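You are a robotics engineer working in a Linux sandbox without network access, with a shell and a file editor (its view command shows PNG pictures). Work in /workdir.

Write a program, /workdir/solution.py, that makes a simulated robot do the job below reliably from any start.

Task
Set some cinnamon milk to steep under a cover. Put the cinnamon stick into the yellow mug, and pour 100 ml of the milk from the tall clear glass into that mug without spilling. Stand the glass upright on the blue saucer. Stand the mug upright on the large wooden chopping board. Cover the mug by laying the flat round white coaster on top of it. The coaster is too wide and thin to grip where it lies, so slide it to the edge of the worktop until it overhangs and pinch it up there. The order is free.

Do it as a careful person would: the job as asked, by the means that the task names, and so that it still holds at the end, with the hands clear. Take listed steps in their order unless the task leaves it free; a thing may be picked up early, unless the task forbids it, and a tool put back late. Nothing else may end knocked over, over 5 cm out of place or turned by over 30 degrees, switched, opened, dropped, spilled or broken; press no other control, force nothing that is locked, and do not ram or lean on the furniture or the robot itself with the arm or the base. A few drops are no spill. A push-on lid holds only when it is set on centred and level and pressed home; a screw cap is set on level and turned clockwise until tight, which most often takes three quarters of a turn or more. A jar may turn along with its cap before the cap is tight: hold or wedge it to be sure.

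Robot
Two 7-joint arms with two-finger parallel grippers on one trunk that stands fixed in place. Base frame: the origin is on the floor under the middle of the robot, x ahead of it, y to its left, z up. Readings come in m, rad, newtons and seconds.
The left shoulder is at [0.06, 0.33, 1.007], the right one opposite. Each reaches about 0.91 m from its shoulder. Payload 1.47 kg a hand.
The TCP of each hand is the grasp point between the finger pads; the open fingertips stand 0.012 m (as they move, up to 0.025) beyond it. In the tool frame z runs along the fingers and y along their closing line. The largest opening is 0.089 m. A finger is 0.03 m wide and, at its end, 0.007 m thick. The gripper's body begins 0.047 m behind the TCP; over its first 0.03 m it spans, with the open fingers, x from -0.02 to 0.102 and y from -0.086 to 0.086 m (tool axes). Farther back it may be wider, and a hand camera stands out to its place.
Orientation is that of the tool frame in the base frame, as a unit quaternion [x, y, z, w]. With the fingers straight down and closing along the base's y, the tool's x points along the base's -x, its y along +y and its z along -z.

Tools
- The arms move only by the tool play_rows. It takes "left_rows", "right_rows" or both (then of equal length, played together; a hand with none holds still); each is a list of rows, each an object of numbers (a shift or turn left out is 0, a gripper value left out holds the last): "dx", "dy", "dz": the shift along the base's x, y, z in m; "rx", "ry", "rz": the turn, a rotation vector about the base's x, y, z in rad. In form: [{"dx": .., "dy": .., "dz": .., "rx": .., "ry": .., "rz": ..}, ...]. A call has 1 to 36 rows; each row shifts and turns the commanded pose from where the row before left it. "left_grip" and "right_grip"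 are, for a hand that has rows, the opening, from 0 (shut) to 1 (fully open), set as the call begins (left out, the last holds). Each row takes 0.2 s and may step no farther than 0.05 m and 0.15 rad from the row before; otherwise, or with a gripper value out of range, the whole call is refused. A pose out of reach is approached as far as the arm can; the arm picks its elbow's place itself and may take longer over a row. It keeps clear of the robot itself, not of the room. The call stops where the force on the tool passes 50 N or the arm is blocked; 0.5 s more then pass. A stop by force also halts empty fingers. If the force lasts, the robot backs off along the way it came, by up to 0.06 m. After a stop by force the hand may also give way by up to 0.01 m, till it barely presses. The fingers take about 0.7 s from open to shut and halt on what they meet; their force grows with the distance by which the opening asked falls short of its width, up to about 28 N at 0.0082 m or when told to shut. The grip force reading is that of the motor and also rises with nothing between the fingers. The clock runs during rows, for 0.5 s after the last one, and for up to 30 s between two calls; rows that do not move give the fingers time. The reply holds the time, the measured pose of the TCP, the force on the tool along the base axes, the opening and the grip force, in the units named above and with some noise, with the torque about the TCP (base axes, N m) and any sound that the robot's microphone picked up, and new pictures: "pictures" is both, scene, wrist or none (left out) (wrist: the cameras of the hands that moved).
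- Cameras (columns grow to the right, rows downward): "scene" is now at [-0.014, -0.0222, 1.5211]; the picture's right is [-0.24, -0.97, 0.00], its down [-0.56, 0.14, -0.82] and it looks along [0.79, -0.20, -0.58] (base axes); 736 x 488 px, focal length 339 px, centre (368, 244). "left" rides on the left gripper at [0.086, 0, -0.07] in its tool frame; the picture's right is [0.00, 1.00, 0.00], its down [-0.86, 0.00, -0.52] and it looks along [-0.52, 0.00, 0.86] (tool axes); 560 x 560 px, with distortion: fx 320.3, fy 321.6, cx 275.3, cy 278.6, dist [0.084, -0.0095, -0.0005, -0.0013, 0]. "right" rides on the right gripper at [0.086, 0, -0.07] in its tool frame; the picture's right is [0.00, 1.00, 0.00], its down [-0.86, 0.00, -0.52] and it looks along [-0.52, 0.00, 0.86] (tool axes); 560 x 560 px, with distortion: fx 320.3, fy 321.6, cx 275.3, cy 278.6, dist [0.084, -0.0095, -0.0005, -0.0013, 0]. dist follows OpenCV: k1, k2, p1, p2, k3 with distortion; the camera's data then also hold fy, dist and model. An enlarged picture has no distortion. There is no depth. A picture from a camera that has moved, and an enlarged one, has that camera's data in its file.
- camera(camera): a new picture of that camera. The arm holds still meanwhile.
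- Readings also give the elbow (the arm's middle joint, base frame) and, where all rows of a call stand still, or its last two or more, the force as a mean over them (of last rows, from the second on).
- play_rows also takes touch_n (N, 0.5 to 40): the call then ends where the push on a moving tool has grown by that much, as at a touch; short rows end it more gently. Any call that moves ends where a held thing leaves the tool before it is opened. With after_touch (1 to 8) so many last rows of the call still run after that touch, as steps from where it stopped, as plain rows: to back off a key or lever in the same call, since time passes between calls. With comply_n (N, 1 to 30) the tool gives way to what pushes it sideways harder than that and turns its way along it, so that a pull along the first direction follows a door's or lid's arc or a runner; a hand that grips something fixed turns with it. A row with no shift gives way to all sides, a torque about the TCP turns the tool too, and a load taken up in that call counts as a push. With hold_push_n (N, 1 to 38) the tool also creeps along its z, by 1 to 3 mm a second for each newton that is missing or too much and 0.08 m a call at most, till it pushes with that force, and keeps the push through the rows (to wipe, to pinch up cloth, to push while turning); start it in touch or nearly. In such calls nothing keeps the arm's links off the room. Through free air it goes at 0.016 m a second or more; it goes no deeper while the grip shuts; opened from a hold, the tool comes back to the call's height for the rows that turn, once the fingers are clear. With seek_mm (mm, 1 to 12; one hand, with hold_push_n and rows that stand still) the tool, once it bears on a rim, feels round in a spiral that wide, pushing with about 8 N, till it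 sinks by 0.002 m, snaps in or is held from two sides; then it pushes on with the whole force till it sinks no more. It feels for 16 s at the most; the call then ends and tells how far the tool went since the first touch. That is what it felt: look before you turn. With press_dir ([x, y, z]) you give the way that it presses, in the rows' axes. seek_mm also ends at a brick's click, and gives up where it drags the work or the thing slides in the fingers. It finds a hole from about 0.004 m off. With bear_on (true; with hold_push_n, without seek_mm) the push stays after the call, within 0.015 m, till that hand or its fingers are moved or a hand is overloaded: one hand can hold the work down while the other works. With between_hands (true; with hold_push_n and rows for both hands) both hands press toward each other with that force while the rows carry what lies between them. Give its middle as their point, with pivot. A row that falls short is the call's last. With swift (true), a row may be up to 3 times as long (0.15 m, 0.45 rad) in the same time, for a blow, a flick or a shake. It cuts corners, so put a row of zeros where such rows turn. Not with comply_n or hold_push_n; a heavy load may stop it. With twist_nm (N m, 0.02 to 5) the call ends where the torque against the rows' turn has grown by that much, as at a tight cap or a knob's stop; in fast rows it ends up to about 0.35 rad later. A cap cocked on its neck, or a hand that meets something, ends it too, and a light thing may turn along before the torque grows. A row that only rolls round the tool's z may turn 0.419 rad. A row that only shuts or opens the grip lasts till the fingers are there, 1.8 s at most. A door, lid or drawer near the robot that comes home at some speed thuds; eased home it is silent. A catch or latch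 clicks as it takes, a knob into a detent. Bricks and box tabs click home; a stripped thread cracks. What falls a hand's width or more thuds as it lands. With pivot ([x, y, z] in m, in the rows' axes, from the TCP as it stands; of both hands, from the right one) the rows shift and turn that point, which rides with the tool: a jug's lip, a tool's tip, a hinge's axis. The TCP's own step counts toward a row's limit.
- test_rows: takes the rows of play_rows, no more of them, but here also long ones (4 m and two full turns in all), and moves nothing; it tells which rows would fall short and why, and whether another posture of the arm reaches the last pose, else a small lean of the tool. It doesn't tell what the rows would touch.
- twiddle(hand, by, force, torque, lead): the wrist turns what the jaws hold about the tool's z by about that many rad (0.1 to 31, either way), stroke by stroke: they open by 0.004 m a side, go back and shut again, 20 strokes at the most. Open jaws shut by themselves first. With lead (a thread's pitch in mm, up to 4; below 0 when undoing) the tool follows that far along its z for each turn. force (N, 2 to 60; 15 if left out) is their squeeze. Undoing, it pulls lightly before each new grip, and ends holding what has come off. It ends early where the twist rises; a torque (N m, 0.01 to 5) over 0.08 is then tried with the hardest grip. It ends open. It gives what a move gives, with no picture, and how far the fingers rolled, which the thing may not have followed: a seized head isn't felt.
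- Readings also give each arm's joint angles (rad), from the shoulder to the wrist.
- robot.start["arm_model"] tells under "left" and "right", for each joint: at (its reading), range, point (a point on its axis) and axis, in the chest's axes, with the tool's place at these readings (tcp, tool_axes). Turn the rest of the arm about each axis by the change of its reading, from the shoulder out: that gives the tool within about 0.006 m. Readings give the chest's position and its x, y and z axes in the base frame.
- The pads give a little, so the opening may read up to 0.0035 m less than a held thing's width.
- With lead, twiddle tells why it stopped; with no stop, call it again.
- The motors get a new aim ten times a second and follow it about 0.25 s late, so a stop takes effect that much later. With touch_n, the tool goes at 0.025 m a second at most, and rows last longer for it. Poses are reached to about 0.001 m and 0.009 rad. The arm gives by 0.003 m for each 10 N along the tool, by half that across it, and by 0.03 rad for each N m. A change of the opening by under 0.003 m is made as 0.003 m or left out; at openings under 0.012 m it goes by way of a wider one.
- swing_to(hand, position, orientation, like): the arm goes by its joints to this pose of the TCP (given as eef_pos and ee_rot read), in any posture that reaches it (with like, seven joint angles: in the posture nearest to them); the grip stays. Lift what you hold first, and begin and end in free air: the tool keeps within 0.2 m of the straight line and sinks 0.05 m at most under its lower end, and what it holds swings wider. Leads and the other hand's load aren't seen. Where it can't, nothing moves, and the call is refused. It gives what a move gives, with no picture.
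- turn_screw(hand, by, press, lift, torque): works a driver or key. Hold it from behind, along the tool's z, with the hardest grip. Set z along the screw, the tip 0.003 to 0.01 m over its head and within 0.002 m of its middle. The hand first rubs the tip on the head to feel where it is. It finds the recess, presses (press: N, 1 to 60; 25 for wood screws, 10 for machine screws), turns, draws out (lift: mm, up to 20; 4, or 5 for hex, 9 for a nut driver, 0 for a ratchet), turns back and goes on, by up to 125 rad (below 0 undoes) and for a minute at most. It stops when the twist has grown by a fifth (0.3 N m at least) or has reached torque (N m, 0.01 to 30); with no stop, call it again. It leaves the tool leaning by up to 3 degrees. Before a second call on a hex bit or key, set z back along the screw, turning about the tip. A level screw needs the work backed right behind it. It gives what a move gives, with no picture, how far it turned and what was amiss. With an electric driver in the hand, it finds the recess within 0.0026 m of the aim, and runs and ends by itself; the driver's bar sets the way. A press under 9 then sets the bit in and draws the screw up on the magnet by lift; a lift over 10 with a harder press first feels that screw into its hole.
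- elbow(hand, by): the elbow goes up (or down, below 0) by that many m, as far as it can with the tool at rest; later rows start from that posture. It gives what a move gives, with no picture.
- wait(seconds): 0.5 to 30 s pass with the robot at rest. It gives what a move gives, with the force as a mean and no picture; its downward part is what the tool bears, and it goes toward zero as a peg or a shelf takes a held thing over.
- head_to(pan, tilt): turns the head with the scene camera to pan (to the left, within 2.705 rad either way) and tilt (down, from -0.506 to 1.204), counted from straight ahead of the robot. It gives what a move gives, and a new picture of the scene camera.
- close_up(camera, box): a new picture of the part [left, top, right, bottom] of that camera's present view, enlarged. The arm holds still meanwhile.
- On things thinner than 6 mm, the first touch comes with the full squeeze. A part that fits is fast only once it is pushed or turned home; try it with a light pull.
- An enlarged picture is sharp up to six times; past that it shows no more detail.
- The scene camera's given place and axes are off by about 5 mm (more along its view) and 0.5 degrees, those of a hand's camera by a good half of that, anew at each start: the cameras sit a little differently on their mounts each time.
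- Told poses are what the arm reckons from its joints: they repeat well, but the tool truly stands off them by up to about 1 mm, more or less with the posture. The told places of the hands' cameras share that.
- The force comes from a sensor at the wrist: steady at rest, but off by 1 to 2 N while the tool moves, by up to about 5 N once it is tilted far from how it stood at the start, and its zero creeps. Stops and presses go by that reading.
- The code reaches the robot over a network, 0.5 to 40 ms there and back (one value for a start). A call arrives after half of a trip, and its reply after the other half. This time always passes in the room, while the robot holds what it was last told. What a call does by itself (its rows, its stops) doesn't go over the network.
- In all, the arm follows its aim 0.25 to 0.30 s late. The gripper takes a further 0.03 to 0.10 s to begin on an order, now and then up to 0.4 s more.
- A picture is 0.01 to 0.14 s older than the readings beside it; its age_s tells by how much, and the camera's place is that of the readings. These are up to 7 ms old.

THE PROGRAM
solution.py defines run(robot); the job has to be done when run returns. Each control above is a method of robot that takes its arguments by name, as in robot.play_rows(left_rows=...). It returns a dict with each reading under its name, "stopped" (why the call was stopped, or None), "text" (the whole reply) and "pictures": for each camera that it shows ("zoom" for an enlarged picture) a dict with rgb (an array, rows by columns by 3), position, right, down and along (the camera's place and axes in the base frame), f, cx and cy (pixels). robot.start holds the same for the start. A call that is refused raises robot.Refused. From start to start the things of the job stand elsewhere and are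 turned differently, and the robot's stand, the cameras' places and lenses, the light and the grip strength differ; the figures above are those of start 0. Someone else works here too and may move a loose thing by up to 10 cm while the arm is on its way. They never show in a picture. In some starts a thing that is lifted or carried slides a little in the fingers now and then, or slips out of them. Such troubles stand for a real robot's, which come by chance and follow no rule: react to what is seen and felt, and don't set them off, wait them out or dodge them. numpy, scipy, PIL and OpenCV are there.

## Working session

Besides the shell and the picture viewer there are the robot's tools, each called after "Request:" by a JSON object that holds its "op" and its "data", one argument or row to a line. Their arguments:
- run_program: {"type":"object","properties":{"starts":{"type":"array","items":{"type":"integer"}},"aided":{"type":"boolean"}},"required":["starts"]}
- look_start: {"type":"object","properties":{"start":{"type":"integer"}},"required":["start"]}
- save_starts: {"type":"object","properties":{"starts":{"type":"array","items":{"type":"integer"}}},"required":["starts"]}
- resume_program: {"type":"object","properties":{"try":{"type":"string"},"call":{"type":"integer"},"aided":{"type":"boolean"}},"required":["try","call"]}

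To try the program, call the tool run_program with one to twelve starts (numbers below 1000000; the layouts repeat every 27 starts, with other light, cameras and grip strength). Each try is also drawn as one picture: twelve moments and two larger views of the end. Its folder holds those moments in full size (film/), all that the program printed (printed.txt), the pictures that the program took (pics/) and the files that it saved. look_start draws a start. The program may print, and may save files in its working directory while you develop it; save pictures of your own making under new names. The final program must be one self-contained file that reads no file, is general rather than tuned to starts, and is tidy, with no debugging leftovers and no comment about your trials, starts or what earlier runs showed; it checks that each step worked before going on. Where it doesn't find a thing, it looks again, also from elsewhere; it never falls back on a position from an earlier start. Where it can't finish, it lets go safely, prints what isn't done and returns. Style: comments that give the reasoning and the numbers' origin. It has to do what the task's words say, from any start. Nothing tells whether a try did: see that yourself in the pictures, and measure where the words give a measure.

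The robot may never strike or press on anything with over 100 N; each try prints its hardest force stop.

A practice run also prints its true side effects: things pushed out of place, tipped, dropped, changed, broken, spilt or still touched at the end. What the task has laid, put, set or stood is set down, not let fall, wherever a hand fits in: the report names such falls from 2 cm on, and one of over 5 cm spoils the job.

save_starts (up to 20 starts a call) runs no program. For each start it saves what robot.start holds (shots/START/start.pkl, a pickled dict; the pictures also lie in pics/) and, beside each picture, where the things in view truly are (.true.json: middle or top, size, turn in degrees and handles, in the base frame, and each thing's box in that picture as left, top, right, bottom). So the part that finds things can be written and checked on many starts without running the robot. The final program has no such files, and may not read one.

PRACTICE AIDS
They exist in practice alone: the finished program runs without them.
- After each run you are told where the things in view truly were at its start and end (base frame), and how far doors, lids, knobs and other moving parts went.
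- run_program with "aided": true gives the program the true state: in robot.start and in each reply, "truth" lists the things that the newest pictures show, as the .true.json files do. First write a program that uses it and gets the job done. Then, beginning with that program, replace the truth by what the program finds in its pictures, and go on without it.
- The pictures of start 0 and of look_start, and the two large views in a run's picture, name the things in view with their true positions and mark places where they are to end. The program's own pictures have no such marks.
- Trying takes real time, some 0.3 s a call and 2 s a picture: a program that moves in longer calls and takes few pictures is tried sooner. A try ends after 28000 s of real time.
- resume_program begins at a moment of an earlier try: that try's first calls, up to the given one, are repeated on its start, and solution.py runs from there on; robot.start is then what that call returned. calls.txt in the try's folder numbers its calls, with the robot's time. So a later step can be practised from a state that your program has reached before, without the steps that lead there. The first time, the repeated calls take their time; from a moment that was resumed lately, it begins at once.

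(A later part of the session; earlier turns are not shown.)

```bash
cd /workdir; sed -n 1,290p src/d_moves.py
```

```text
# ---------------------------------------------------------------------------------------------
# The scene, and the ways in which each stage of the job can be done
# ---------------------------------------------------------------------------------------------

# "foot" is the middle of a thing's underside; "yaw" points along the stick or to the handle.
Thing = namedtuple("Thing", "foot yaw")

# A held thing's foot and axes in the tool frame, and its outline as spheres in its own axes.
Grip = namedtuple("Grip", "foot frame outline")

# Where a hand's swings begin and end: they may sink 0.05, and the glass is 0.14 tall.
HIGH = TOP + 0.25

# Side grips, as (pitch of the fingers, height of the TCP, how far it stops short of the axis, cost).
# Each is as low as the palm, 0.047 behind the TCP, allows: the more of a vessel stands above the
# pads, the further it can slide before it is lost, and the flatter the fingers, the more does.
SIDE_GRIPS = {"mug": ((9 * DEG, 0.046, 0.005, 0.0), (20 * DEG, 0.055, 0.008, 0.3),
                      (30 * DEG, 0.060, 0.008, 0.9), (45 * DEG, 0.070, 0.005, 2.5),
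                      (62 * DEG, 0.066, 0.005, 2.5)),
              "glass": ((20 * DEG, 0.070, 0.005, 0.0), (26 * DEG, 0.075, 0.007, 0.3))}
WIDTHS = {"mug": 0.080, "glass": 0.059, "stick": STICK_WIDTH, "coaster": COASTER_HEIGHT}
STAND_OFF = 0.085       # from here the open fingertips are 0.03 clear of the mug
CARRY = 0.035           # vessels are carried low, just over the board and saucer, in case they slip

STICK_OPENING = 0.036   # leaves 0.012 to either side of the stick
STICK_END = 0.014       # the stick is held this far from its end, so that the rest can hang down
FINGER_HALF = 0.015     # half the width of a finger

OVERHANG_DEPTH = 0.024  # the coaster's middle stays this far on the worktop: 0.042 overhangs
PINCH_OPENING = 0.04
PINCH_RADIUS = MUG_RADIUS + 0.005   # the lower fingertip has to stay outside the mug's rim

MOST_TILT = 88 * DEG    # the glass is all but empty there


def fan(middle, reach, step):
    """Angles to both sides of a middle one, each with a small cost for its distance from it."""
    count = int(round(reach / step))
    return [(middle + k * step, 0.15 * (k * step) ** 2) for k in range(-count, count + 1)]


def outline(name, yaw=0.0):
    """A thing's outline as spheres about its foot; yaw turns the mug's handle."""
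    if name == "mug":
        handle = [heading(yaw) * (HANDLE_REACH - 0.012) + UP * z for z in (0.025, 0.047, 0.069)]
        return np.vstack([spheres(circle(MUG_RADIUS, 0, 10), 0), spheres(handle, 0.012),
                          spheres(UP * MUG_HEIGHT / 2, MUG_RADIUS),
                          spheres(circle(MUG_RADIUS, MUG_HEIGHT, 10), 0)])
    if name == "glass":
        return np.vstack([spheres(circle(GLASS_FOOT_RADIUS, 0, 8), 0),
                          spheres(np.outer((0.03, 0.055, 0.08, 0.108), UP), (0.028, 0.029, 0.030, 0.031)),
                          spheres(circle(GLASS_RADIUS, GLASS_HEIGHT, 8), 0)])
    if name == "coaster":
        return spheres(circle(COASTER_RADIUS, 0, 14), 0)
    return spheres([(x, 0, STICK_HEIGHT / 2) for x in (-0.035, 0, 0.035)], STICK_HEIGHT / 2)


def grip_on(foot, axes, shape, place, frame):
    """The grip of a tool at (place, frame) on a thing at (foot, axes)."""
    return Grip((foot - place) @ frame, frame.T @ axes, shape)


def slip(before, after):
    """How far a held thing has slid and turned between two grips."""
    return np.linalg.norm([after.foot - before.foot, turn_between(before.frame, after.frame)], axis=1)


def carrying(grip, foot, axes, width, touch=()):
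    """The leg that brings a held thing to a foot and axes."""
    frame = axes @ grip.frame.T
    load = spheres(grip.outline[:, :3] @ grip.frame.T + grip.foot, grip.outline[:, 3])
    return Leg(foot - frame @ grip.foot, frame, width, load, touch)


class Scene:
    """What is known of the worktop and the things on it."""

    def __init__(self, facing, edge):
        self.facing, self.edge = facing, edge       # the front edge: its inward bearing and distance
        self.inward, self.leftward = heading(facing), heading(facing + np.pi / 2)
        self.things = {}
        self.missing = set()        # things that were searched for in vain; they stay as obstacles
        self.spiced = False         # whether the stick is in the mug
        self.filled = None          # the milk that the glass held at first
        self.milk = None            # and what it holds now

    def knows(self, *names):
        return all(name in self.things and name not in self.missing for name in names)

    def spice(self):
        self.spiced = True
        self.things.pop("stick", None)

    def poured(self):
        """A pour is true to about 3 ml, so twice that counts as the dose; an empty glass gives no more."""
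        return self.filled is not None and self.milk < max(self.filled - DOSE + 6, 10)

    def covered(self):
        return "coaster" in self.things and self.things["coaster"].foot[2] > TOP + MUG_HEIGHT / 2

    def depth(self, point):
        """How far a point lies behind the front edge."""
        return float(np.dot(point, self.inward)) - self.edge

    def overhang(self, along):
        """The coaster's foot when it overhangs, at a place along the edge."""
        return self.inward * (self.edge + OVERHANG_DEPTH) + self.leftward * along + UP * TOP

    def on_board(self, points, margin):
        """Whether points lie over the board, at least a margin from its edges."""
        if "board" not in self.things:
            return np.zeros(points.shape[:-1], bool)
        foot, yaw = self.things["board"]
        offsets = np.abs((points - foot) @ turn(UP * yaw))[..., :2]
        return np.all(offsets < np.array(BOARD_SIZE) / 2 - margin, axis=-1)

    def ground(self, name, points):
        """The heights at which a thing rests if its middle is over these points."""
        heights = TOP + BOARD_HEIGHT * (self.on_board(points, 0.0) & (name != "board"))
        for upper, lower, reach, rise in (("coaster", "mug", MUG_RADIUS, MUG_HEIGHT),
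                                          ("glass", "saucer", 0.03, SAUCER_WELL)):
            if name == upper and lower in self.things:
                foot = self.things[lower].foot
                heights = np.where(flat(points - foot) < reach, foot[2] + rise, heights)
        return heights

    def free_spots(self, name, around):
        """Level, free places for a vessel near a point, as (foot, cost)."""
        others = [prism for other, prism in self.obstacles().items()
                  if other in self.things and other not in (name, "board")]
        spots = []
        for offset in np.vstack([np.zeros(3), circle(0.04, 0, 6), circle(0.09, 0, 8), circle(0.16, 0, 8)]):
            point = at_height(around + offset, TOP)
            if self.depth(point) > 0.06 and gaps(others, point[None, None], 0.0).min() > MUG_RADIUS + 0.01:
                if self.on_board(point, MUG_RADIUS):
                    spots.append((point + UP * BOARD_HEIGHT, 10 * flat(offset)))
                elif not self.on_board(point, -MUG_RADIUS - 0.01):
                    spots.append((point, 10 * flat(offset)))
        return spots[:8]

    def slab(self, near, far, high):
        middle = self.inward * (self.edge + (near + far) / 2)
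        return Prism(middle[0], middle[1], self.facing, (far - near) / 2, 2.0, 0.0, 0.0, high)

    def obstacles(self):
        # Whatever stands behind the job's things is kept clear of as one block, and so is the
        # far side of the aisle, which is 0.97 wide.
        behind = max([0.3] + [self.depth(thing.foot) for name, thing in self.things.items()
                              if name != "board"]) + 0.09
        found = {"worktop": self.slab(0.0, 2.0, TOP), "behind": self.slab(behind, 2.0, TOP + 0.12),
                 "aisle": self.slab(-2.0, -0.9, 2.5)}
        for name, (foot, yaw) in self.things.items():
            x, y, z = foot
            if name == "board":
                found[name] = Prism(x, y, yaw, BOARD_SIZE[0] / 2, BOARD_SIZE[1] / 2, 0, z, z + BOARD_HEIGHT)
            elif name == "stick":
                found[name] = Prism(x, y, yaw, STICK_LENGTH / 2, STICK_WIDTH / 2, 0, z, z + STICK_HEIGHT)
            else:
                radius, height = {"mug": (MUG_RADIUS, MUG_HEIGHT), "glass": (GLASS_RADIUS, GLASS_HEIGHT),
                                  "saucer": (SAUCER_RADIUS, SAUCER_HEIGHT),
                                  "coaster": (COASTER_RADIUS, COASTER_HEIGHT)}[name]
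                found[name] = post(foot, radius, z, z + height)
            if name == "mug":
                x, y, _ = foot + heading(yaw) * (HANDLE_REACH - 0.02)
                found["handle"] = Prism(x, y, yaw, 0.013, 0.0, 0.007, z + HANDLE_LOW, z + HANDLE_HIGH)
        return found


class Moves:
    """Stages for the planner. Each lists its options, given the hand and the choices so far."""

    def __init__(self, scene, arms):
        self.scene, self.arms = scene, arms

    def outward(self, hand, point):
        """The bearing from a shoulder to a point, along which the arm reaches best."""
        return bearing(point - self.arms[hand].shoulder)

    def overhead(self, hand, place, frame, width, **extras):
        """The leg to high over a place, drawn in to where the wrist is at most 0.58 from the shoulder."""
        wrist = at_height(place, HIGH) - 0.25 * frame[:, 2] - self.arms[hand].shoulder
        excess = max(0.0, flat(wrist) - np.sqrt(0.58 ** 2 - wrist[2] ** 2))
        return Leg(at_height(place, HIGH) - heading(bearing(wrist)) * min(excess, 0.2), frame, width, **extras)

    def afresh(self, failed, stage, hand, choice):
        """A stage's options; those within 20 degrees of an orientation that has failed are less liked."""
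        def repeats(frame):
            return sum(np.linalg.norm(turn_between(other, frame)) < 20 * DEG for other in failed)

        return [option._replace(cost=option.cost + 0.4 * repeats(option.legs[-1].frame))
                for option in stage(hand, choice)]

    def look_out(self, point, hand, choice):
        """High over the worktop, where the camera looks steeply at a point or as near to it as can be."""
        options = []
        for aside in (0.0, 0.12, -0.12, 0.3, -0.3, 0.5, -0.5):
            aim = at_height(point, HIGH + 0.02) + self.scene.leftward * aside
            for azimuth, cost in fan(self.outward(hand, aim), 30 * DEG, 30 * DEG):
                leg = Leg(aim - heading(azimuth) * 0.17, tool_frame(azimuth, 35 * DEG), OPEN)
                options.append(Option([leg], cost + 10 * abs(aside), {}))
        return options

    def routes(self, start, end):
        """Ways for a held thing's foot, as (three waypoints, cost): low, round either side, or over."""
        low, middle = max(TOP + CARRY, end[2] + 0.017), (start + end) / 2
        if flat(end - start) < 0.025:
            return [([at_height(point, max(start[2], end[2] + 0.017)) for point in (start, middle, end)], 0.0)]
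        # The way round the front stays over the worktop, so that what slips does not go to the floor.
        front = middle - self.scene.inward * np.clip(self.scene.depth(middle) - 0.05, 0.0, 0.13)
        return [([at_height(point, z) for point in (start, via, end)], cost) for via, z, cost in (
            (middle, low, 0.0), (front, low, 0.25), (middle + 0.09 * self.scene.inward, low, 0.3),
            (middle, TOP + GLASS_HEIGHT + 0.03, 1.2))]

    def carry(self, name, choice, waypoints, azimuth):
        """Legs that take the held thing, upright, through waypoints and round to an azimuth."""
        gone = (("all", name),) + ((("all", "handle"),) if name == "mug" else ())
        swept = (azimuth - choice["azimuth"] + np.pi) % (2 * np.pi) - np.pi
        return [carrying(choice["grip"], point, turn(UP * (choice["azimuth"] + share * swept)),
                         choice["width"], gone + ((("load", "worktop"), ("load", "board"), ("load", "saucer"))
                                                  if share == 0 else ()))
                for point, share in zip(waypoints, (0, 0.5, 1))]

    # ----- the mug and the glass -----

    def side_pose(self, name, choice):
        """The tool's pose when it grips a vessel."""
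        place = (self.scene.things[name].foot + UP * choice["height"]
                 - heading(choice["azimuth"]) * choice["short"])
        return place, tool_frame(choice["azimuth"], choice["pitch"])

    def reach_vessel(self, name, hand, choice):
        """From high up to a place before the vessel from which the hand's camera sees all of it."""
        options = []
        for azimuth, cost in fan(self.outward(hand, self.scene.things[name].foot), 75 * DEG, 15 * DEG):
            for pitch, height, short, grip_cost in SIDE_GRIPS[name]:
                settled = {"azimuth": azimuth, "pitch": pitch, "height": height, "short": short}
                place, frame = self.side_pose(name, settled)
                near = place - heading(azimuth) * STAND_OFF + UP * 0.04
                options.append(Option([self.overhead(hand, near, frame, OPEN), Leg(near, frame, OPEN)],
                                      cost + grip_cost, settled))
        return options

    def take_vessel(self, name, hand, choice):
        """Level with the grip, then straight in, so that the pads slide along the round wall."""
        foot, yaw = self.scene.things[name]
        azimuth = choice["azimuth"]
        place, frame = self.side_pose(name, choice)
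        grip = grip_on(foot, turn(UP * azimuth), outline(name, yaw - azimuth), place, frame)
        legs = [Leg(place - heading(azimuth) * STAND_OFF, frame, OPEN),
                Leg(place, frame, OPEN, touch=(("all", name),))]
        return [Option(legs, 0.0, {"grip": grip, "foot": foot, "width": WIDTHS[name],
                                   "handle": yaw - azimuth})]

    def put_vessel(self, name, spots, hand, choice):
        """Carry a vessel to one of the spots, given as (foot, cost), and stand it there."""
        options = []
        for spot, spot_cost in spots:
            for azimuth, cost in fan(self.outward(hand, spot), 60 * DEG, 20 * DEG) + [(choice["azimuth"], 0.0)]:
                for waypoints, route_cost in self.routes(choice["foot"], spot):
                    legs = self.carry(name, choice, waypoints, azimuth)
                    legs.append(carrying(choice["grip"], spot, turn(UP * azimuth), choice["width"],
                                         legs[0].touch))
                    options.append(Option(legs, spot_cost + cost + route_cost,
                                          {"azimuth": azimuth, "foot": spot, "leg": legs[-1]}))
        return options

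    def leave_vessel(self, name, hand, choice):
        """Straight back with open fingers, then up."""
        leg = choice["leg"]
        back = leg.place - heading(choice["azimuth"]) * STAND_OFF
        gone = (("all", name), ("all", "handle")) if name == "mug" else (("all", name),)
        return [Option([Leg(back, leg.frame, OPEN, touch=gone),
                        self.overhead(hand, back, leg.frame, OPEN, touch=gone)], 0.0, {})]

    def board_spots(self):
        """Places on the board, with the mug's wall at least 0.065 from its edges."""
        foot, yaw = self.scene.things["board"]
        spots = [foot + UP * BOARD_HEIGHT + heading(yaw) * along + heading(yaw + np.pi / 2) * across
                 for along in (-0.10, -0.06, 0.06, 0.10) for across in (-0.05, 0.0, 0.05)]
        # Everything else is brought to the mug, so it should be near the arm that reaches the
        # glass; with its fingers steeply down, as for the stick, an arm works well out to 0.65.
        glass = self.scene.things.get("glass", self.scene.things["mug"]).foot
        shoulder = min((arm.shoulder for arm in self.arms.values()),
                       key=lambda point: flat(point - glass) + 2 * flat(point - foot))
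        costs = [8 * max(0.0, flat(spot - shoulder) - 0.65) + 2 * flat(spot - foot) for spot in spots]
        return sorted(zip(spots, costs), key=lambda pair: pair[1])[:3]

    def saucer_spots(self):
        return [(self.scene.things["saucer"].foot + UP * SAUCER_WELL, 0.0)]
```

```bash
cd /workdir; sed -n 290,520p src/d_moves.py; cat src/f_body.py
```

```text
    # ----- pouring -----

    def tipped(self, choice, tilt):
        """The leg that holds the glass at a tilt, with its lip over the mug and its wall off the rim."""
        mug = self.scene.things["mug"].foot
        toward = heading(choice["azimuth"] + choice["slant"])
        slope = tilt + np.arctan2(GLASS_RADIUS - GLASS_FOOT_RADIUS, GLASS_HEIGHT)
        # The wall keeps 0.012 from the rim, more while the glass is still upright. The lip ends
        # 0.008 short of the mug's axis, since the stream leaves it with some speed.
        gap, lip = np.interp(tilt, (0, 30 * DEG), (0.025, 0.012)), -0.008
        rise = min(0.075, (gap + (lip + MUG_RADIUS) * np.cos(slope)) / np.sin(slope))
        if slope < np.pi / 4:
            lip = min(lip, (rise * np.sin(slope) - gap) / np.cos(slope) - MUG_RADIUS)
        axes = turn(np.cross(UP, toward) * tilt) @ turn(UP * choice["azimuth"])
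        foot = (mug + toward * lip + UP * (MUG_HEIGHT + rise)
                - axes @ (heading(choice["slant"]) * GLASS_RADIUS + UP * GLASS_HEIGHT))
        return carrying(choice["grip"], foot, axes, choice["width"], (("all", "glass"), ("load", "mug")))

    def bring_glass(self, hand, choice):
        """Carry the glass to the mug's side.

        It will be tipped slantwise: straight sideways the palm would bear on the mug's rim, and
        straight ahead the wrist would have to climb high over it.
        """
        options = []
        for azimuth, cost in fan(self.outward(hand, self.scene.things["mug"].foot), 60 * DEG, 20 * DEG):
            for slant, slant_cost in ((45, 0.0), (-45, 0.0), (28, 0.2), (-28, 0.2), (58, 0.2), (-58, 0.2)):
                settled = {**choice, "azimuth": azimuth, "slant": slant * DEG}
                stance = self.tipped(settled, 0.0)
                settled["foot"] = foot = stance.place + stance.frame @ choice["grip"].foot
                for waypoints, route_cost in self.routes(choice["foot"], foot - UP * 0.017):
                    legs = self.carry("glass", choice, waypoints, azimuth)
                    legs.append(stance._replace(touch=legs[-1].touch))
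                    options.append(Option(legs, cost + slant_cost + route_cost, settled))
        return options

    def tip_glass(self, hand, choice):
        """All the way over and back."""
        tilts = (15 * DEG, 30 * DEG, 50 * DEG, 70 * DEG, MOST_TILT, 60 * DEG, 30 * DEG, 0.0)
        return [Option([self.tipped(choice, tilt) for tilt in tilts], 0.0, {})]

    # ----- the stick -----

    def stick_pose(self, choice):
        """The tool's pose with the lowest corner of its pads on the worktop beside the stick."""
        corner = self.scene.things["stick"].foot - heading(choice["azimuth"]) * (STICK_LENGTH / 2 - STICK_END)
        place = corner + tool_frame(choice["azimuth"], choice["pitch"]) @ (FINGER_HALF, 0, -fingertip(STICK_WIDTH))
        return place, tool_frame(choice["azimuth"], choice["pitch"], choice["roll"])

    def reach_stick(self, hand, choice):
        """The fingers slope along the stick, over one of its ends."""
        options = []
        for end in (0.0, np.pi):
            for pitch, cost in ((42, 0.0), (52, 0.1), (62, 0.3), (75, 0.6), (87, 0.8)):
                for roll in (0.0, np.pi):
                    settled = {"azimuth": self.scene.things["stick"].yaw + end, "pitch": pitch * DEG, "roll": roll}
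                    place, frame = self.stick_pose(settled)
                    near = place + UP * 0.06 - heading(settled["azimuth"]) * 0.02
                    options.append(Option([self.overhead(hand, near, frame, STICK_OPENING),
                                           Leg(near, frame, STICK_OPENING)], cost + 0.05 * roll, settled))
        return options

    def take_stick(self, hand, choice):
        foot, yaw = self.scene.things["stick"]
        azimuth = yaw if np.cos(yaw - choice["azimuth"]) > 0 else yaw + np.pi
        place, frame = self.stick_pose({**choice, "azimuth": azimuth})
        grip = grip_on(foot, turn(UP * azimuth), outline("stick"), place, frame)
        touch = (("all", "stick"), ("fingers", "worktop"), ("fingers", "board"), ("load", "worktop"),
                 ("load", "board"))
        lifted = foot + UP * 0.04
        legs = [Leg(place + UP * 0.025, frame, STICK_OPENING), Leg(place, frame, STICK_OPENING, touch=touch),
                carrying(grip, lifted, turn(UP * azimuth), STICK_WIDTH, touch)]
        raised = self.overhead(hand, place, frame, STICK_WIDTH, load=legs[-1].load, touch=touch)
        return [Option(legs + [raised], 0.0, {"grip": grip, "azimuth": azimuth})]

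    def stick_in_mug(self, choice):
        """Legs to over the mug and into it, with the hand rolled over so that the stick hangs down."""
        grip, pitch = choice["grip"], choice["drop pitch"]
        frame = tool_frame(choice["drop azimuth"], pitch, choice["roll"] + np.pi)
        axes = frame @ grip.frame
        held = grip.foot + grip.frame @ (STICK_END - STICK_LENGTH / 2, 0, 0)
        # The held end goes 0.02 past the mug's axis and the free end to 0.005 over its floor,
        # unless the fingers' lower edge would then come within 0.007 of the near rim.
        past, rim = 0.02, np.sqrt(MUG_INNER ** 2 - 0.021 ** 2)
        clear = MUG_HEIGHT + (2 * FINGER_HALF + 0.007 - (past + rim) * np.sin(pitch)) / np.cos(pitch)
        height = max(MUG_FLOOR + 0.005 - axes[2, 0] * (STICK_LENGTH - STICK_END), clear)
        point = self.scene.things["mug"].foot + heading(choice["drop azimuth"]) * past + UP * height
        foot = point + frame @ (grip.foot - held)
        gone = (("all", "stick"),)
        return [carrying(grip, foot + UP * 0.11, axes, STICK_WIDTH, gone),
                carrying(grip, foot, axes, STICK_WIDTH, gone + (("fingers", "mug"), ("load", "mug"),
                                                                ("load", "board")))]

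    def bring_stick(self, hand, choice):
        options = []
        for azimuth, cost in fan(self.outward(hand, self.scene.things["mug"].foot), 150 * DEG, 30 * DEG):
            for pitch, pitch_cost in ((72, 0.0), (62, 0.1), (52, 0.3), (40, 0.5), (30, 0.7)):
                # The stick has to hang within 28 degrees of upright to fit the mug's bore.
                if 88 * DEG < pitch * DEG + choice["pitch"] < 118 * DEG:
                    settled = {**choice, "drop azimuth": azimuth, "drop pitch": pitch * DEG}
                    over = self.stick_in_mug(settled)[0]
                    turned = self.overhead(hand, over.place, over.frame, STICK_WIDTH, load=over.load, touch=over.touch)
                    options.append(Option([turned, over], 0.2 * cost + pitch_cost, settled))
        return options

    def put_stick(self, hand, choice):
        over, inside = self.stick_in_mug(choice)
        out = Leg(inside.place + UP * 0.07, inside.frame, 0.02, touch=inside.touch)
        return [Option([over, inside, out, self.overhead(hand, out.place, out.frame, 0.02)], 0.0, {})]

    # ----- the coaster -----

    def reach_coaster(self, hand, choice):
        """Shut fingers over the coaster's middle."""
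        foot, options = self.scene.things["coaster"].foot, []
        for azimuth, cost in fan(self.outward(hand, foot), 80 * DEG, 40 * DEG):
            for pitch, pitch_cost in ((90, 0.0), (70, 0.3), (50, 0.6)):
                frame = tool_frame(azimuth, pitch * DEG)
                near = foot + UP * 0.15 - heading(azimuth) * 0.09 * np.cos(pitch * DEG)
                options.append(Option([self.overhead(hand, near, frame, 0.0), Leg(near, frame, 0.0)],
                                      cost + pitch_cost, {"frame": frame}))
        return options

    def slide_coaster(self, ends, hand, choice):
        """Press on its middle and draw it to one of the ends, given as (place along the edge, cost)."""
        foot, frame, options = self.scene.things["coaster"].foot, choice["frame"], []
        lowest = frame @ (-FINGER_HALF if frame[2, 0] > 0.05 else 0.0, 0, fingertip(0.0))
        place = foot + UP * COASTER_HEIGHT - lowest
        grip = grip_on(foot, np.eye(3), outline("coaster"), place, frame)
        touch = (("all", "coaster"), ("fingers", "worktop"), ("load", "worktop"))
        if foot[2] > TOP:
            touch += (("fingers", "board"), ("load", "board"))
        for along, cost in ends:
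            end = self.scene.overhang(along)
            drawn = carrying(grip, end, np.eye(3), 0.0, touch)
            options.append(Option([Leg(place + UP * 0.015, frame, 0.0), Leg(place, frame, 0.0, touch=touch), drawn,
                                   Leg(drawn.place + UP * 0.03, frame, 0.0, touch=touch),
                                   self.overhead(hand, drawn.place, frame, 0.0)], cost, {"foot": end}))
        return options

    def pinch_pose(self, choice):
        frame = tool_frame(choice["azimuth"], 0.0, choice["roll"])
        place = (self.scene.things["coaster"].foot + UP * COASTER_HEIGHT / 2
                 - frame[:, 2] * (PINCH_RADIUS + fingertip(COASTER_HEIGHT)))
        return place, frame

    def reach_overhang(self, hand, choice):
        """Level fingers, one over the other, before the overhang and high enough to look at it."""
        options = []
        # A coaster that lies askew on the mug is pinched again, from wherever it stands out.
        for azimuth, cost in (fan(self.outward(hand, self.scene.things["mug"].foot), 90 * DEG, 15 * DEG)
                              if self.scene.covered() else fan(self.scene.facing, 30 * DEG, 10 * DEG)):
            for roll in (-np.pi / 2, np.pi / 2):
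                settled = {"azimuth": azimuth, "roll": roll}
                place, frame = self.pinch_pose(settled)
                near = place - frame[:, 2] * 0.04 + UP * 0.10
                options.append(Option([self.overhead(hand, near, frame, PINCH_OPENING),
                                       Leg(near, frame, PINCH_OPENING)], cost, settled))
        return options

    def pinch_coaster(self, hand, choice):
        foot = self.scene.things["coaster"].foot
        place, frame = self.pinch_pose(choice)
        axes = turn(UP * choice["azimuth"])
        grip = grip_on(foot, axes, outline("coaster"), place, frame)
        touch = (("all", "coaster"), ("load", "worktop"), ("load", "mug"))
        # The hand goes up and a little back, to take the lower knuckle round the edge.
        lifted = foot - frame[:, 2] * 0.01 + UP * 0.09
        legs = [Leg(place - frame[:, 2] * 0.04, frame, PINCH_OPENING),
                Leg(place, frame, PINCH_OPENING, touch=touch), carrying(grip, lifted, axes, COASTER_HEIGHT, touch)]
        return [Option(legs, 0.0, {"grip": grip, "foot": lifted})]

    def bring_coaster(self, hand, choice):
        """To just before the mug, and high enough for the camera to see its rim."""
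        mug, options = self.scene.things["mug"], []
        rim = mug.foot + UP * MUG_HEIGHT
        for azimuth, cost in fan(self.outward(hand, rim), 75 * DEG, 15 * DEG):
            # The lower finger opens to below the top of the handle, so it has to pass beside it.
            if np.cos(mug.yaw - azimuth) < -np.cos(30 * DEG):
                continue
            for rise, rise_cost in ((0.075, 0.0), (0.04, 0.3), (0.11, 0.3)):
                before = rim - heading(azimuth) * 0.05 + UP * rise
                start = at_height(choice["foot"], before[2])
                legs = self.carry("coaster", {**choice, "width": COASTER_HEIGHT},
                                  (start, (start + before) / 2, before), azimuth)
                options.append(Option(legs, cost + rise_cost, {"azimuth": azimuth}))
        return options

    def lay_coaster(self, hand, choice):
        """Down onto the rim, then straight back from under it, and up."""
        rim, axes = self.scene.things["mug"].foot + UP * MUG_HEIGHT, turn(UP * choice["azimuth"])
        touch = (("all", "coaster"), ("load", "mug"), ("fingers", "mug"), ("fingers", "handle"))
        over, laid = (carrying(choice["grip"], rim + UP * rise, axes, COASTER_HEIGHT, touch)
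                      for rise in (0.025, 0.0))
        back = laid.place - laid.frame[:, 2] * 0.06
        return [Option([over, laid, Leg(back, laid.frame, 0.025, touch=touch),
                        self.overhead(hand, back, laid.frame, 0.025, touch=touch)], 0.0, {})]


def parked(arm, hand, scene):
    """A folded posture, 66 degrees to the side: out of the head's view, yet clear of the aisle."""
    side = 1 if hand == "left" else -1
    return np.array([arm.sense * (scene.facing + side * 66 * DEG), -0.3, 0.0, 1.8, 0.0, 1.45, 0.0])


def robot_obstacles(arms, hand, other_joints):
    """The robot's own stand, head and arm bases, and the other arm where it rests."""
    found = {"stand": Prism(0.0, 0.0, 0.0, 0.22, 0.45, 0.0, 0.0, 0.76),
             "neck": post((-0.05, 0.0), 0.06, 0.7, 1.6), "head": post((-0.02, 0.0), 0.11, 1.38, 1.65)}
    for name, arm in arms.items():
        found[name + " base"] = post(arm.shoulder, 0.075 if name == hand else 0.11, 0.7, 1.08)
        if name != hand:
            place, _, points, _ = arm.forward(other_joints[None])
            for label, point in (("elbow", points[0, 3]), ("wrist", points[0, 5]), ("hand", place[0])):
                found["other " + label] = post(point, 0.12, point[2] - 0.12, point[2] + 0.12)
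    return found


# ---------------------------------------------------------------------------------------------
# Driving the robot
# ---------------------------------------------------------------------------------------------

# The most that a row of 0.2 s shifts and turns; the robot allows 0.05 m and 0.15 rad.
BRISK, CAREFUL = (0.04, 0.14), (0.022, 0.08)


class Body:
    """The robot's controls, with its newest readings kept."""

    def __init__(self, robot):
        self.robot, self.readings = robot, robot.start
        self.arms = {hand: Arm(robot.start, hand) for hand in HANDS}
        self.trail = []             # the legs gone through since a thing was last gripped

    def call(self, control, **arguments):
        try:
            reply = getattr(self.robot, control)(**arguments)
        except self.robot.Refused as refusal:
            raise Trouble(f"{control} was refused: {refusal}") from refusal
        if "left_eef_pos" in reply:
            self.readings = reply
        return reply

    def pose(self, hand):
        return (np.array(self.readings[hand + "_eef_pos"]),
                Rotation.from_quat(self.readings[hand + "_ee_rot"]).as_matrix())

    def joints(self, hand):
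        return np.array(self.readings[hand + "_joint angles"])

    def width(self, hand):
        return self.readings[hand + "_gripper_width"]

    def play(self, hand, steps, **extras):
        """Play rows of (shift, turn), 36 to a call. Returns why they stopped, or None."""
        rows = [dict(zip(("dx", "dy", "dz", "rx", "ry", "rz"), map(float, step))) for step in steps]
        for first in range(0, len(rows), 36):
            reply = self.call("play_rows", **{hand + "_rows": rows[first:first + 36]}, **extras)
            if reply["stopped"]:
                return reply["stopped"]
        return None

    def steps_through(self, hand, legs, pace, eased):
        place, frame = self.pose(hand)
        steps = []
        for leg in legs:
            whole = np.r_[leg.place - place, turn_between(frame, leg.frame)]
            size = max(np.linalg.norm(whole[:3]) / pace[0], np.linalg.norm(whole[3:]) / pace[1])
            # An eased leg follows half a cosine, whose top speed is pi / 2 times its mean.
            marks = np.linspace(0, 1, int(size * (np.pi / 2 if eased else 1)) + 2)
            steps += list(np.outer(np.diff((1 - np.cos(np.pi * marks)) / 2 if eased else marks), whole))
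            place, frame = leg.place, leg.frame
        return steps

    def move(self, hand, legs, pace=BRISK, eased=True):
        """Go through the legs and make sure of having arrived."""
        # The arm trails its aim by 0.3 s, so a still row lets the last reading catch up.
        stopped = self.play(hand, self.steps_through(hand, legs, pace, eased) + [np.zeros(6)])
        place, frame = self.pose(hand)
        if stopped:
            raise Trouble(f"the {hand} arm was stopped: {stopped}")
        if (np.linalg.norm(place - legs[-1].place) > 0.006
                or np.linalg.norm(turn_between(frame, legs[-1].frame)) > 3 * DEG):
            raise Trouble(f"the {hand} arm fell short")
        self.trail += legs

    def feel(self, hand, legs, force, step=0.005):
        """Creep through the legs until the force on the tool changes. Returns whether it did."""
        stopped = self.play(hand, self.steps_through(hand, legs, (step, 0.04), False), touch_n=force)
        if stopped and "as much as was asked" not in stopped:
            raise Trouble(f"the {hand} arm was stopped: {stopped}")
        return bool(stopped)

    def shifted(self, hand, shift):
        place, frame = self.pose(hand)
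        return Leg(place + shift, frame, self.width(hand))

    def grip(self, hand, opening):
        """Set the jaws and return their width once they have come to rest."""
        self.play(hand, np.zeros((5, 6)), **{hand + "_grip": float(np.clip(opening / OPEN, 0, 1))})
        return self.width(hand)

    def swing(self, hand, joints, stride=1.4):
        """Go to a posture, in strides short enough that the robot keeps to the line that was checked."""
        start = self.joints(hand)
        for posture in np.linspace(start, joints, int(np.abs(joints - start).max() / stride) + 2)[1:]:
            place, frame, _, _ = self.arms[hand].forward(posture[None])
            try:
                reply = self.call("swing_to", hand=hand, position=place[0].tolist(), like=posture.tolist(),
                                  orientation=Rotation.from_matrix(frame[0]).as_quat().tolist())
            except Trouble:
                # The robot refuses a stride on which the tool would stray far from a straight line.
                if stride < 0.4:
                    raise
                return self.swing(hand, joints, stride / 2)
            if reply["stopped"]:
                raise Trouble(f"the {hand} arm was stopped: {reply['stopped']}")

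    def picture(self, camera):
        return self.call("camera", camera=camera)["pictures"][camera]
```

```bash
cd /workdir; cat src/e2_find.py src/e3_fit.py
```

```text
# ---------------------------------------------------------------------------------------------
# Finding things that stand or lie on the worktop
# ---------------------------------------------------------------------------------------------

def correlate(image, kernel):
    return cv2.filter2D(image.astype(np.float32), -1, kernel.astype(np.float32),
                        borderType=cv2.BORDER_CONSTANT)


def polar_grid(radius, cell):
    steps = np.arange(-int(radius / cell) - 4, int(radius / cell) + 5) * cell
    return np.hypot(steps[:, None], steps), np.arctan2(steps, steps[:, None])


def ring_match(slopes, covered, radius, cell, rising=False, arc=None):
    """For each cell, how well edges run round it at a radius: 1 is perfect, 0 is chance.

    With "rising" the channel has to grow outward there; otherwise any step or line counts.
    "arc" limits the match to the half that faces that direction.
    """
    distance, angle = polar_grid(radius, cell)
    weight = np.exp(-0.5 * ((distance - radius) / max(cell, 0.001)) ** 2)
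    if arc is not None:
        weight *= np.cos(angle - arc) > 0
    weight /= weight.sum()
    a, b = slopes[..., 0], slopes[..., 1]
    if not rising:
        a, b, angle = a * a - b * b, 2 * a * b, 2 * angle
    match = correlate(a, weight * np.cos(angle)) + correlate(b, weight * np.sin(angle))
    # A ring that is partly out of view is judged by the rest, if that is most of it.
    return match / np.maximum(correlate(covered, weight), 0.6)


def band_mean(image, covered, inner, outer, cell):
    """For each cell, the image's mean between two radii round it."""
    distance, _ = polar_grid(outer, cell)
    band = (distance >= inner) & (distance <= outer)
    band = band / band.sum()
    return correlate(image * covered, band) / np.maximum(correlate(covered, band), 0.4)


def saucer_match(view, patch, z):
    rgb, covered = patch.seen_in(view, z + SAUCER_HEIGHT - 0.001)
    rim = ring_match(edges(warmth(rgb), covered, 0.06), covered, SAUCER_RADIUS, patch.cell, rising=True)
    return rim * ramp(band_mean(warmth(rgb) < -0.35, covered, 0.04, 0.06, patch.cell), 0.15, 0.4)


def saucer_glimpse(view, patch, z):
    """For when the hand hides its rim: the disc that takes in all that is blue and nothing white."""
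    rgb, covered = patch.seen_in(view, z + SAUCER_HEIGHT - 0.004)
    blue = covered & (warmth(rgb) < -0.3)
    white = covered & is_light(rgb) & (warmth(rgb) > -0.1)
    disc = polar_grid(SAUCER_RADIUS, patch.cell)[0] < SAUCER_RADIUS
    return correlate(1.0 * blue - white, disc) / max(blue.sum(), 0.1 * disc.sum())


def yellow_ring(rgb, covered, radius, cell):
    """For each cell, how much more yellow it is just outside a radius than within."""
    return (band_mean(yellowness(rgb), covered, radius, radius + 0.004, cell)
            - band_mean(yellowness(rgb), covered, 0, radius - 0.005, cell))


def mug_match(view, patch, z):
    """The mug is white inside, so its rim is a yellow ring whichever way one looks at it."""
    rgb, covered = patch.seen_in(view, z + MUG_HEIGHT)
    inner = ring_match(edges(yellowness(rgb), covered, 0.03), covered, MUG_INNER, patch.cell, rising=True)
    return inner * ramp(yellow_ring(rgb, covered, MUG_INNER, patch.cell), 0.04, 0.16)


def coaster_match(view, patch, z):
    """White on white, the coaster shows only by the thin shade beyond the edge of its top."""
    rgb, covered = patch.seen_in(view, z + COASTER_HEIGHT)
    slopes = edges(-lightness(rgb), covered, 0.003)
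    edge, within = (0.7 * ring_match(slopes, covered, radius, patch.cell)
                    + 0.3 * ring_match(slopes, covered, radius, patch.cell, rising=True)
                    for radius in (COASTER_RADIUS, COASTER_RADIUS - 0.008))
    pale = (np.abs(warmth(rgb)) < 0.3) & is_light(rgb)
    return (edge - np.maximum(within, 0)) * ramp(band_mean(pale, covered, 0, 0.06, patch.cell), 0.45, 0.7)


def glass_match(view, patch, z):
    """The clear glass shows by the colourless ring of its rim and by the near half of its foot."""
    rgb, covered = patch.seen_in(view, z + GLASS_HEIGHT)
    rim = ring_match(edges(lightness(rgb), covered, 0.004), covered, GLASS_BORE[1], patch.cell)
    rim *= ramp(yellow_ring(rgb, covered, GLASS_BORE[1], patch.cell), 0.35, 0.15)
    rgb, covered = patch.seen_in(view, z + 0.001)
    foot = ring_match(edges(lightness(rgb), covered, 0.004), covered, GLASS_BORE[0], patch.cell,
                      arc=bearing(view.position - patch.middle) - patch.yaw)
    return 0.7 * rim + 0.3 * foot


def peak(match, patch):
    """The place and value of a map's highest point, between the cells."""
    row, column = np.unravel_index(np.argmax(match), match.shape)
    around = np.s_[max(row - 2, 0):row + 3, max(column - 2, 0):column + 3]
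    weight = np.maximum(match[around] - 0.8 * match[row, column], 0) + 1e-9
    return np.average(patch.points[around], axis=(0, 1), weights=weight), float(match[row, column])


# Each finder returns the best candidate as (place, yaw, score). "handicap" is taken off the score
# in each cell: much where the thing cannot be, a little away from where it was last seen.

def find_round(match, view, patch, z, handicap, _):
    place, score = peak(match(view, patch, z) - handicap, patch)
    return place, 0.0, score


def find_mug(view, patch, z, handicap, known_yaw):
    """The handle is where its line shows yellow outside the body, or else hidden by the body."""
    place, score = peak(mug_match(view, patch, z) - handicap, patch)
    foot, yaws = at_height(place, z), np.arange(-180, 180, 2) * DEG
    yellow = blurred(np.minimum(view.rgb[..., 0], view.rgb[..., 1]) - view.rgb[..., 2], 0.7)
    full = np.median(view.sample(yellow, view.project(foot + circle(MUG_INNER + 0.002, MUG_HEIGHT, 40))))
    body = view.silhouette(foot + np.vstack([circle(MUG_RADIUS + 0.002, MUG_HEIGHT, 20),
                                             circle(MUG_RADIUS - 0.002, 0.0, 20)]))
    pixels = view.project(foot + np.array([[heading(yaw) * reach + UP * height
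                                            for reach, height in HANDLE_LINE] for yaw in yaws]))
    votes = (ramp(view.sample(yellow, pixels), 0.55 * full, 0.95 * full + 1) - 0.4) * view.shows(pixels)
    votes = (votes * (1 - view.sample(body, pixels))).sum(1)
    if known_yaw is not None:
        votes += 0.3 * np.exp(5 * (np.cos(yaws - known_yaw) - 1))
    votes = sum(np.roll(votes, step) for step in range(-3, 4))
    return place, float(yaws[np.argmax(votes)]), score


def find_stick(view, patch, z, handicap, _):
    """A brown streak of the right size on light ground, darker than the board's grain."""
    rgb, covered = patch.seen_in(view, z + STICK_HEIGHT * 0.6)
    count, labels, boxes, _ = cv2.connectedComponentsWithStats((is_brown(rgb) & covered).astype(np.uint8))
    light, level, best = is_light(rgb), lightness(rgb), (patch.middle, 0.0, 0.0)
    for label in range(1, count):
        if 0.4 < boxes[label, cv2.CC_STAT_AREA] * patch.cell ** 2 / (STICK_LENGTH * STICK_WIDTH) < 2.2:
            blob = labels == label
            points = patch.points[blob]
            axes = np.linalg.svd(points - points.mean(0), full_matrices=False)[2]
            low, high = (points @ axes.T).min(0), (points @ axes.T).max(0)
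            fringe = (cv2.dilate(blob.astype(np.uint8), np.ones((13, 13))) > 0) & ~blob
            score = (ramp(abs(high[0] - low[0] - STICK_LENGTH), 0.018, 0.006) * ramp(high[1] - low[1], 0.03, 0.02)
                     * ramp(level[fringe].mean() - level[blob].mean(), 0.2, 0.4)
                     * light[fringe].mean() - handicap[blob].mean())
            if score > best[2]:
                best = (low + high) / 2 @ axes, bearing(axes[0]), float(score)
    return best


def find_board(view, patch, z, handicap, known_yaw):
    """The rectangle that takes in all the light wood and none of the white top, even if part is hidden."""
    rgb, covered = patch.seen_in(view, z + BOARD_HEIGHT * 0.7)
    warm = warmth(rgb)
    light = covered & is_light(rgb) & (warm > -0.15)
    if light.sum() < 50:
        return patch.middle, 0.0, 0.0
    # The least warm of the light cells tell the worktop's tint under this light and camera.
    excess = warm - min(np.percentile(warm[light], 20), 0.18)
    kinds = (2 * ramp(excess, 0.05, 0.12) - 1) * light * (excess < 0.5)
    distance, angle = polar_grid(np.hypot(*BOARD_SIZE) / 2, patch.cell)
    # Three tenths of the board have to be in view for a full score.
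    enough = max(np.maximum(kinds, 0).sum(), 0.3 * np.prod(BOARD_SIZE) / patch.cell ** 2)

    def best_at(yaw):
        spans = distance * np.abs([np.cos(angle + patch.yaw - yaw), np.sin(angle + patch.yaw - yaw)])
        inside = np.prod([ramp(size / 2 - span, -patch.cell / 2, patch.cell / 2)
                          for size, span in zip(BOARD_SIZE, spans)], axis=0)
        place, score = peak(correlate(kinds, inside) / enough - handicap, patch)
        turned = 0.0 if known_yaw is None else abs(np.sin(yaw - known_yaw))
        return place, yaw, score - 0.3 * turned

    best = max(map(best_at, (known_yaw or 0.0) + np.arange(-90, 90, 10) * DEG), key=lambda found: found[2])
    return max(map(best_at, best[1] + np.arange(-6, 7) * DEG), key=lambda found: found[2])


# For each thing: its finder, the cell to work in, its height, the least move that a part of it can
# tell, and the least score that is believed, halfway between its own and that of other things.
Finder = namedtuple("Finder", "find cell height slack least")
FINDERS = {"board": Finder(find_board, 0.005, BOARD_HEIGHT, 0.04, 0.5),
           "saucer": Finder(partial(find_round, saucer_match), 0.0015, SAUCER_HEIGHT, 0.0, 0.3),
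           "mug": Finder(find_mug, 0.0012, MUG_HEIGHT, 0.0, 0.4),
           "glass": Finder(partial(find_round, glass_match), 0.0012, GLASS_HEIGHT, 0.0, 0.5),
           "coaster": Finder(partial(find_round, coaster_match), 0.0012, COASTER_HEIGHT, 0.0, 0.33),
           "stick": Finder(find_stick, 0.0012, STICK_HEIGHT, 0.0, 0.5)}
SAUCER_GLIMPSE = Finder(partial(find_round, saucer_glimpse), 0.002, SAUCER_HEIGHT, 0.025, 0.5)


def stick_shows_in(view, mug):
    """Whether a square centimetre of brown is seen through the mug's mouth."""
    patch = Patch(mug, 0.0, (MUG_INNER, MUG_INNER), 0.001)
    rgb, covered = patch.seen_in(view, mug[2] + MUG_HEIGHT)
    within = flat(patch.points - mug) < MUG_INNER - 0.003
    return (is_brown(rgb) & covered & within).sum() * patch.cell ** 2 > 0.0001


def worktop_middle(views, patch):
    """The place along the edge round which the most of the white top shows over the dark cupboards."""
    votes = 0
    for view in views:
        rgb, covered = patch.seen_in(view, TOP - TOP_THICKNESS)
        before, _, behind = (part.mean(0) for part in np.array_split(lightness(rgb), 3))
        votes += np.where(behind - before > 0.6, 1, -1) * covered.all(0)
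    sums = np.convolve(votes, np.ones(int(TOP_WIDTH / patch.cell)), "same")
    return float(patch.points[0, sums == sums.max()].mean(0) @ heading(patch.yaw + np.pi / 2))


def front_edge(view, z, patch, facings):
    """The longest straight line with light behind it and dark before it: (facing, distance, length)."""
    rgb, covered = patch.seen_in(view, z)
    slopes = edges(lightness(rgb), covered, 0.15)
    strong = (slopes ** 2).sum(-1) > 0.1
    slopes, points = slopes[strong] @ turn(UP * patch.yaw)[:2, :2].T, patch.points[strong]
    best = (0.0, 0.0, 0.0)
    for facing in facings:
        votes = np.maximum(slopes @ heading(facing)[:2], 0) ** 6
        distances = points @ heading(facing)
        sums, bins = np.histogram(distances, np.arange(0.2, 0.9, patch.cell), weights=votes)
        sums = np.convolve(sums, (0.25, 0.5, 0.25), "same")
        near = np.abs(distances - bins[np.argmax(sums)] - patch.cell / 2) < 2.5 * patch.cell
        if sums.max() * patch.cell > best[2]:
            best = facing, float(np.average(distances[near], weights=votes[near])), sums.max() * patch.cell
    return best


# ---------------------------------------------------------------------------------------------
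# Fitting outlines to the fingers and to what they hold; these views are in the tool's frame
# ---------------------------------------------------------------------------------------------

def search_grid(score, start, reaches, rounds, count=7):
    """The parameters that score highest, by ever finer grids; score also gets the grid's pitch."""
    best, reaches = np.array(start, float), np.array(reaches, float)
    unit = np.stack(np.meshgrid(*[np.linspace(-1, 1, count if reach else 1) for reach in reaches]), -1)
    for _ in range(rounds):
        trials = best + unit.reshape(-1, len(best)) * reaches
        values = score(trials, 2 * reaches[0] / (count - 1))
        best, reaches = trials[np.argmax(values)], reaches * 3 / (count - 1)
    return best, float(values.max())


def camera_shift(view):
    """How far a hand's camera is off its told place, from the outline of its open fingers.

    The view is in the tool's frame. Returns the shift and how well the outline fits, up to 1.
    """
    # The corners of one finger as the camera sees them: along its back, over the tip, down the pad.
    corners = np.array([(0.015, 0.0062, -0.002), (0.015, 0.0062, 0.012), (0.015, 0.0010, 0.012),
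                        (0.012, 0.0, 0.012), (-0.013, 0.0, 0.012), (-0.015, 0.0, 0.010),
                        (-0.015, 0.0, -0.020)]) + (0, OPEN / 2, 0)
    shares = np.linspace(0.15, 0.85, 8)[:, None]
    lines = np.array([corners[i] + shares * (corners[i + 1] - corners[i]) for i in (0, 1, 3, 5)])
    lines = np.concatenate([lines, lines[:, ::-1] * (1, -1, 1)])
    way = np.gradient(view.project(lines), axis=1)
    outward = (way[..., ::-1] * (-1, 1) / np.linalg.norm(way, axis=-1, keepdims=True)).reshape(-1, 2)
    grey = view.rgb.mean(-1)
    # Anything well lighter than the black fingers counts alike as background.
    light = ramp(grey, *(np.percentile(grey, 90) * np.array([0.2, 0.5])))

    def score(shifts, pitch):
        pixels = view.project(lines.reshape(-1, 3) - (shifts @ view.axes)[:, None])
        blur = max(1.0, 0.5 * pitch * view.focal[0] / 0.11)
        smooth = cv2.GaussianBlur(light, (0, 0), blur)
        return (view.sample(smooth, pixels + blur * outward) - view.sample(smooth, pixels - blur * outward)).mean(1)

    shift, value = search_grid(score, np.zeros(3), np.full(3, 0.012), 8)
    return shift, value / 0.6


def snap(view, channel, outline, start, step):
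    """The parameters that lay an outline on the nearest steps of a channel, and the share that fits.

    The channel rises by "step" or more toward the outline's right, as one walks along it.
    """
    channel, best = cv2.GaussianBlur(channel, (0, 0), 1.0), np.array(start, float)
    for reach in (12, 6, 3):
        pixels = view.project(outline(best))
        way = np.gradient(pixels, axis=-2)
        across = (way[..., ::-1] * (-1, 1) / np.linalg.norm(way, axis=-1, keepdims=True)).reshape(-1, 2)
        pixels, offsets = pixels.reshape(-1, 2), np.linspace(-reach, reach, 8 * reach + 1)
        probes = pixels[:, None] + offsets[:, None] * across[:, None]
        rises = view.sample(channel, probes + 1.5 * across[:, None]) - view.sample(channel, probes - 1.5 * across[:, None])
        targets = probes[np.arange(len(probes)), rises.argmax(1)]
        weights = ramp(rises.max(1), 0.3 * step, step) * view.shows(targets)

        def misses(trial):
            return ((view.project(outline(trial)).reshape(-1, 2) - targets) * across).sum(1)

        best = least_squares(lambda trial: weights * misses(trial), best, loss="cauchy", f_scale=reach / 3, x_scale="jac").x
    return best, float(np.mean(weights * (np.abs(misses(best)) < 1.5)))


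def best_line(view, lines, labels):
    """Of closely spaced lines, the label of the one that an edge runs along, and the match, up to 1.

    A line is made of arcs that all have to match; the array's shape is (lines, arcs, points, 3).
    """
    # Milk differs most from the worktop, the board and the mug in the blue channel.
    slopes = edges(np.log(view.rgb[..., 2] + 12), view.clear > 0, 0.005)
    pixels = view.project(lines)
    way = np.gradient(pixels, axis=-2)
    way = way[..., ::-1] / np.linalg.norm(way, axis=-1, keepdims=True)
    slopes = view.sample(slopes, pixels)
    match = (((slopes ** 2).sum(-1) - 2 * (slopes * way).sum(-1) ** 2) * view.shows(pixels)).mean(2)
    match = np.maximum(match, 0).prod(1) ** (1 / lines.shape[1])
    near = np.abs(np.arange(len(match)) - np.argmax(match)) < 20
    weight = np.maximum(match - 0.7 * match.max(), 0) * near
    return float(np.average(labels, weights=weight + 1e-12)), float(match.max())


def seat_in_fingers(view, name, grip):
    """A held vessel's grip as its rim shows it, and how much of the rim fits, up to 1.

    The view is in the tool's frame. Between flat pads a thing can only shift along them and turn
    about their closing line.
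    """
    radius, height = (MUG_INNER, MUG_HEIGHT) if name == "mug" else (GLASS_LIP, GLASS_HEIGHT)
    centre = grip.foot + grip.frame[:, 2] * height
    ring = circle(1.0, 0.0, 80) @ grip.frame.T

    def rim(trials, size=radius):
        return size * ring @ np.swapaxes(turn(trials[..., 3:] * (0, 1, 0)), -1, -2) + centre + trials[..., None, :3]

    # The mug's rim is a yellow line; the glass's mirrors the dark gripper. Neither is 25 px wide.
    if name == "mug":
        channel = np.minimum(np.minimum(view.rgb[..., 0], view.rgb[..., 1]) - view.rgb[..., 2], 70)
    else:
        channel = -view.rgb.mean(-1)
    line = ramp(cv2.morphologyEx(cv2.GaussianBlur(channel, (0, 0), 1.0), cv2.MORPH_TOPHAT, np.ones((25, 25))), 10, 60)

    def score(trials, pitch):
        pixels = view.project(rim(trials, radius + 0.001))
        blur = max(3.0, 0.4 * pitch * view.focal[0] / 0.09)
        return (view.sample(cv2.GaussianBlur(line, (0, 0), blur), pixels) * view.shows(pixels)).mean(1)

    starts = [np.zeros(4)] + [search_grid(score, np.zeros(4), (reach, 0, reach, 10 * reach), 4, 11)[0]
                              for reach in (0.008, 0.045)]
    best, share = max((snap(view, channel, rim, start, 20) for start in starts), key=lambda fit: fit[1])
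    tilt = best[3]
    if name == "glass":
        # The rim's facets leave the tilt unsure by 3 degrees; the near edge of the foot settles it.
        tilts = tilt + np.arange(-6, 6, 0.1) * DEG
        sole = circle(GLASS_SOLE, -height, 80)[24:57] @ grip.frame.T
        soles = sole @ np.swapaxes(turn(np.outer(tilts, (0, 1, 0))), 1, 2) + centre + best[:3]
        found, match = best_line(view, soles[:, None], tilts)
        tilt, unsure = (found, 1.5 * DEG) if match > 0.45 else (tilt, 3.5 * DEG)
        tilt *= abs(tilt) > unsure
    frame = turn((0, tilt, 0)) @ grip.frame
    return grip._replace(foot=centre + best[:3] - frame[:, 2] * height, frame=frame), share


def bore(z):
    return np.interp(z, (GLASS_FLOOR, GLASS_HEIGHT), GLASS_BORE)


def volume_under(level, tilt):
    """The glass's content up to a level surface that crosses its axis at a height, summed in slices."""
    z = np.linspace(GLASS_FLOOR, GLASS_HEIGHT, 400)
    cut = np.clip((z - level) / (bore(z) * max(np.tan(tilt), 0.02)), -1, 1)
    return 1e6 * (GLASS_HEIGHT - GLASS_FLOOR) * np.mean(bore(z) ** 2 * (np.arccos(cut) - cut * np.sqrt(1 - cut ** 2)))


def level_of(volume):
    levels = np.linspace(GLASS_FLOOR, GLASS_HEIGHT, 27)
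    return float(np.interp(volume, [volume_under(level, 0.0) for level in levels], levels))


def volume_kept(tilt):
    """What stays in the tipped glass, level with its lip."""
    return volume_under(GLASS_HEIGHT - GLASS_BORE[1] * np.tan(tilt), tilt)


def tilt_that_keeps(volume):
    """Milk stops running while it still stands a little over the lip; the gauge gives by how much."""
    tilts = np.linspace(MOST_TILT, 0.0, 177)
    level = np.interp(volume, [volume_kept(tilt) for tilt in tilts], tilts)
    return float(min(level + np.interp(volume, (30, 80), (0.5, 1.5)) * DEG, MOST_TILT))


def milk_in_glass(view, foot):
    """The volume in a standing glass, and how well its rim and the milk's edge show, up to 1."""
    # The rim gives the glass's place as this very picture has it, whatever the camera's error.
    rim = circle(GLASS_BORE[1] - 0.0005, GLASS_HEIGHT, 80)
    foot, share = snap(view, -view.rgb.mean(-1), lambda trial: trial + rim, foot, 20)
    # The surface's far and near thirds; its sides run along the wall's outline at any level.
    angles = bearing(foot - view.position) + np.array([[0.0], [np.pi]]) + np.linspace(-60, 60, 50) * DEG
    arcs = np.stack([np.cos(angles), np.sin(angles), 0 * angles], -1)
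    levels = np.arange(GLASS_FLOOR, GLASS_HEIGHT - 0.015, 0.0002)
    z = levels[:, None, None, None]
    level, match = best_line(view, foot + bore(z) * arcs + z * UP, levels)
    return volume_under(level, 0.0), min(share, match)
```

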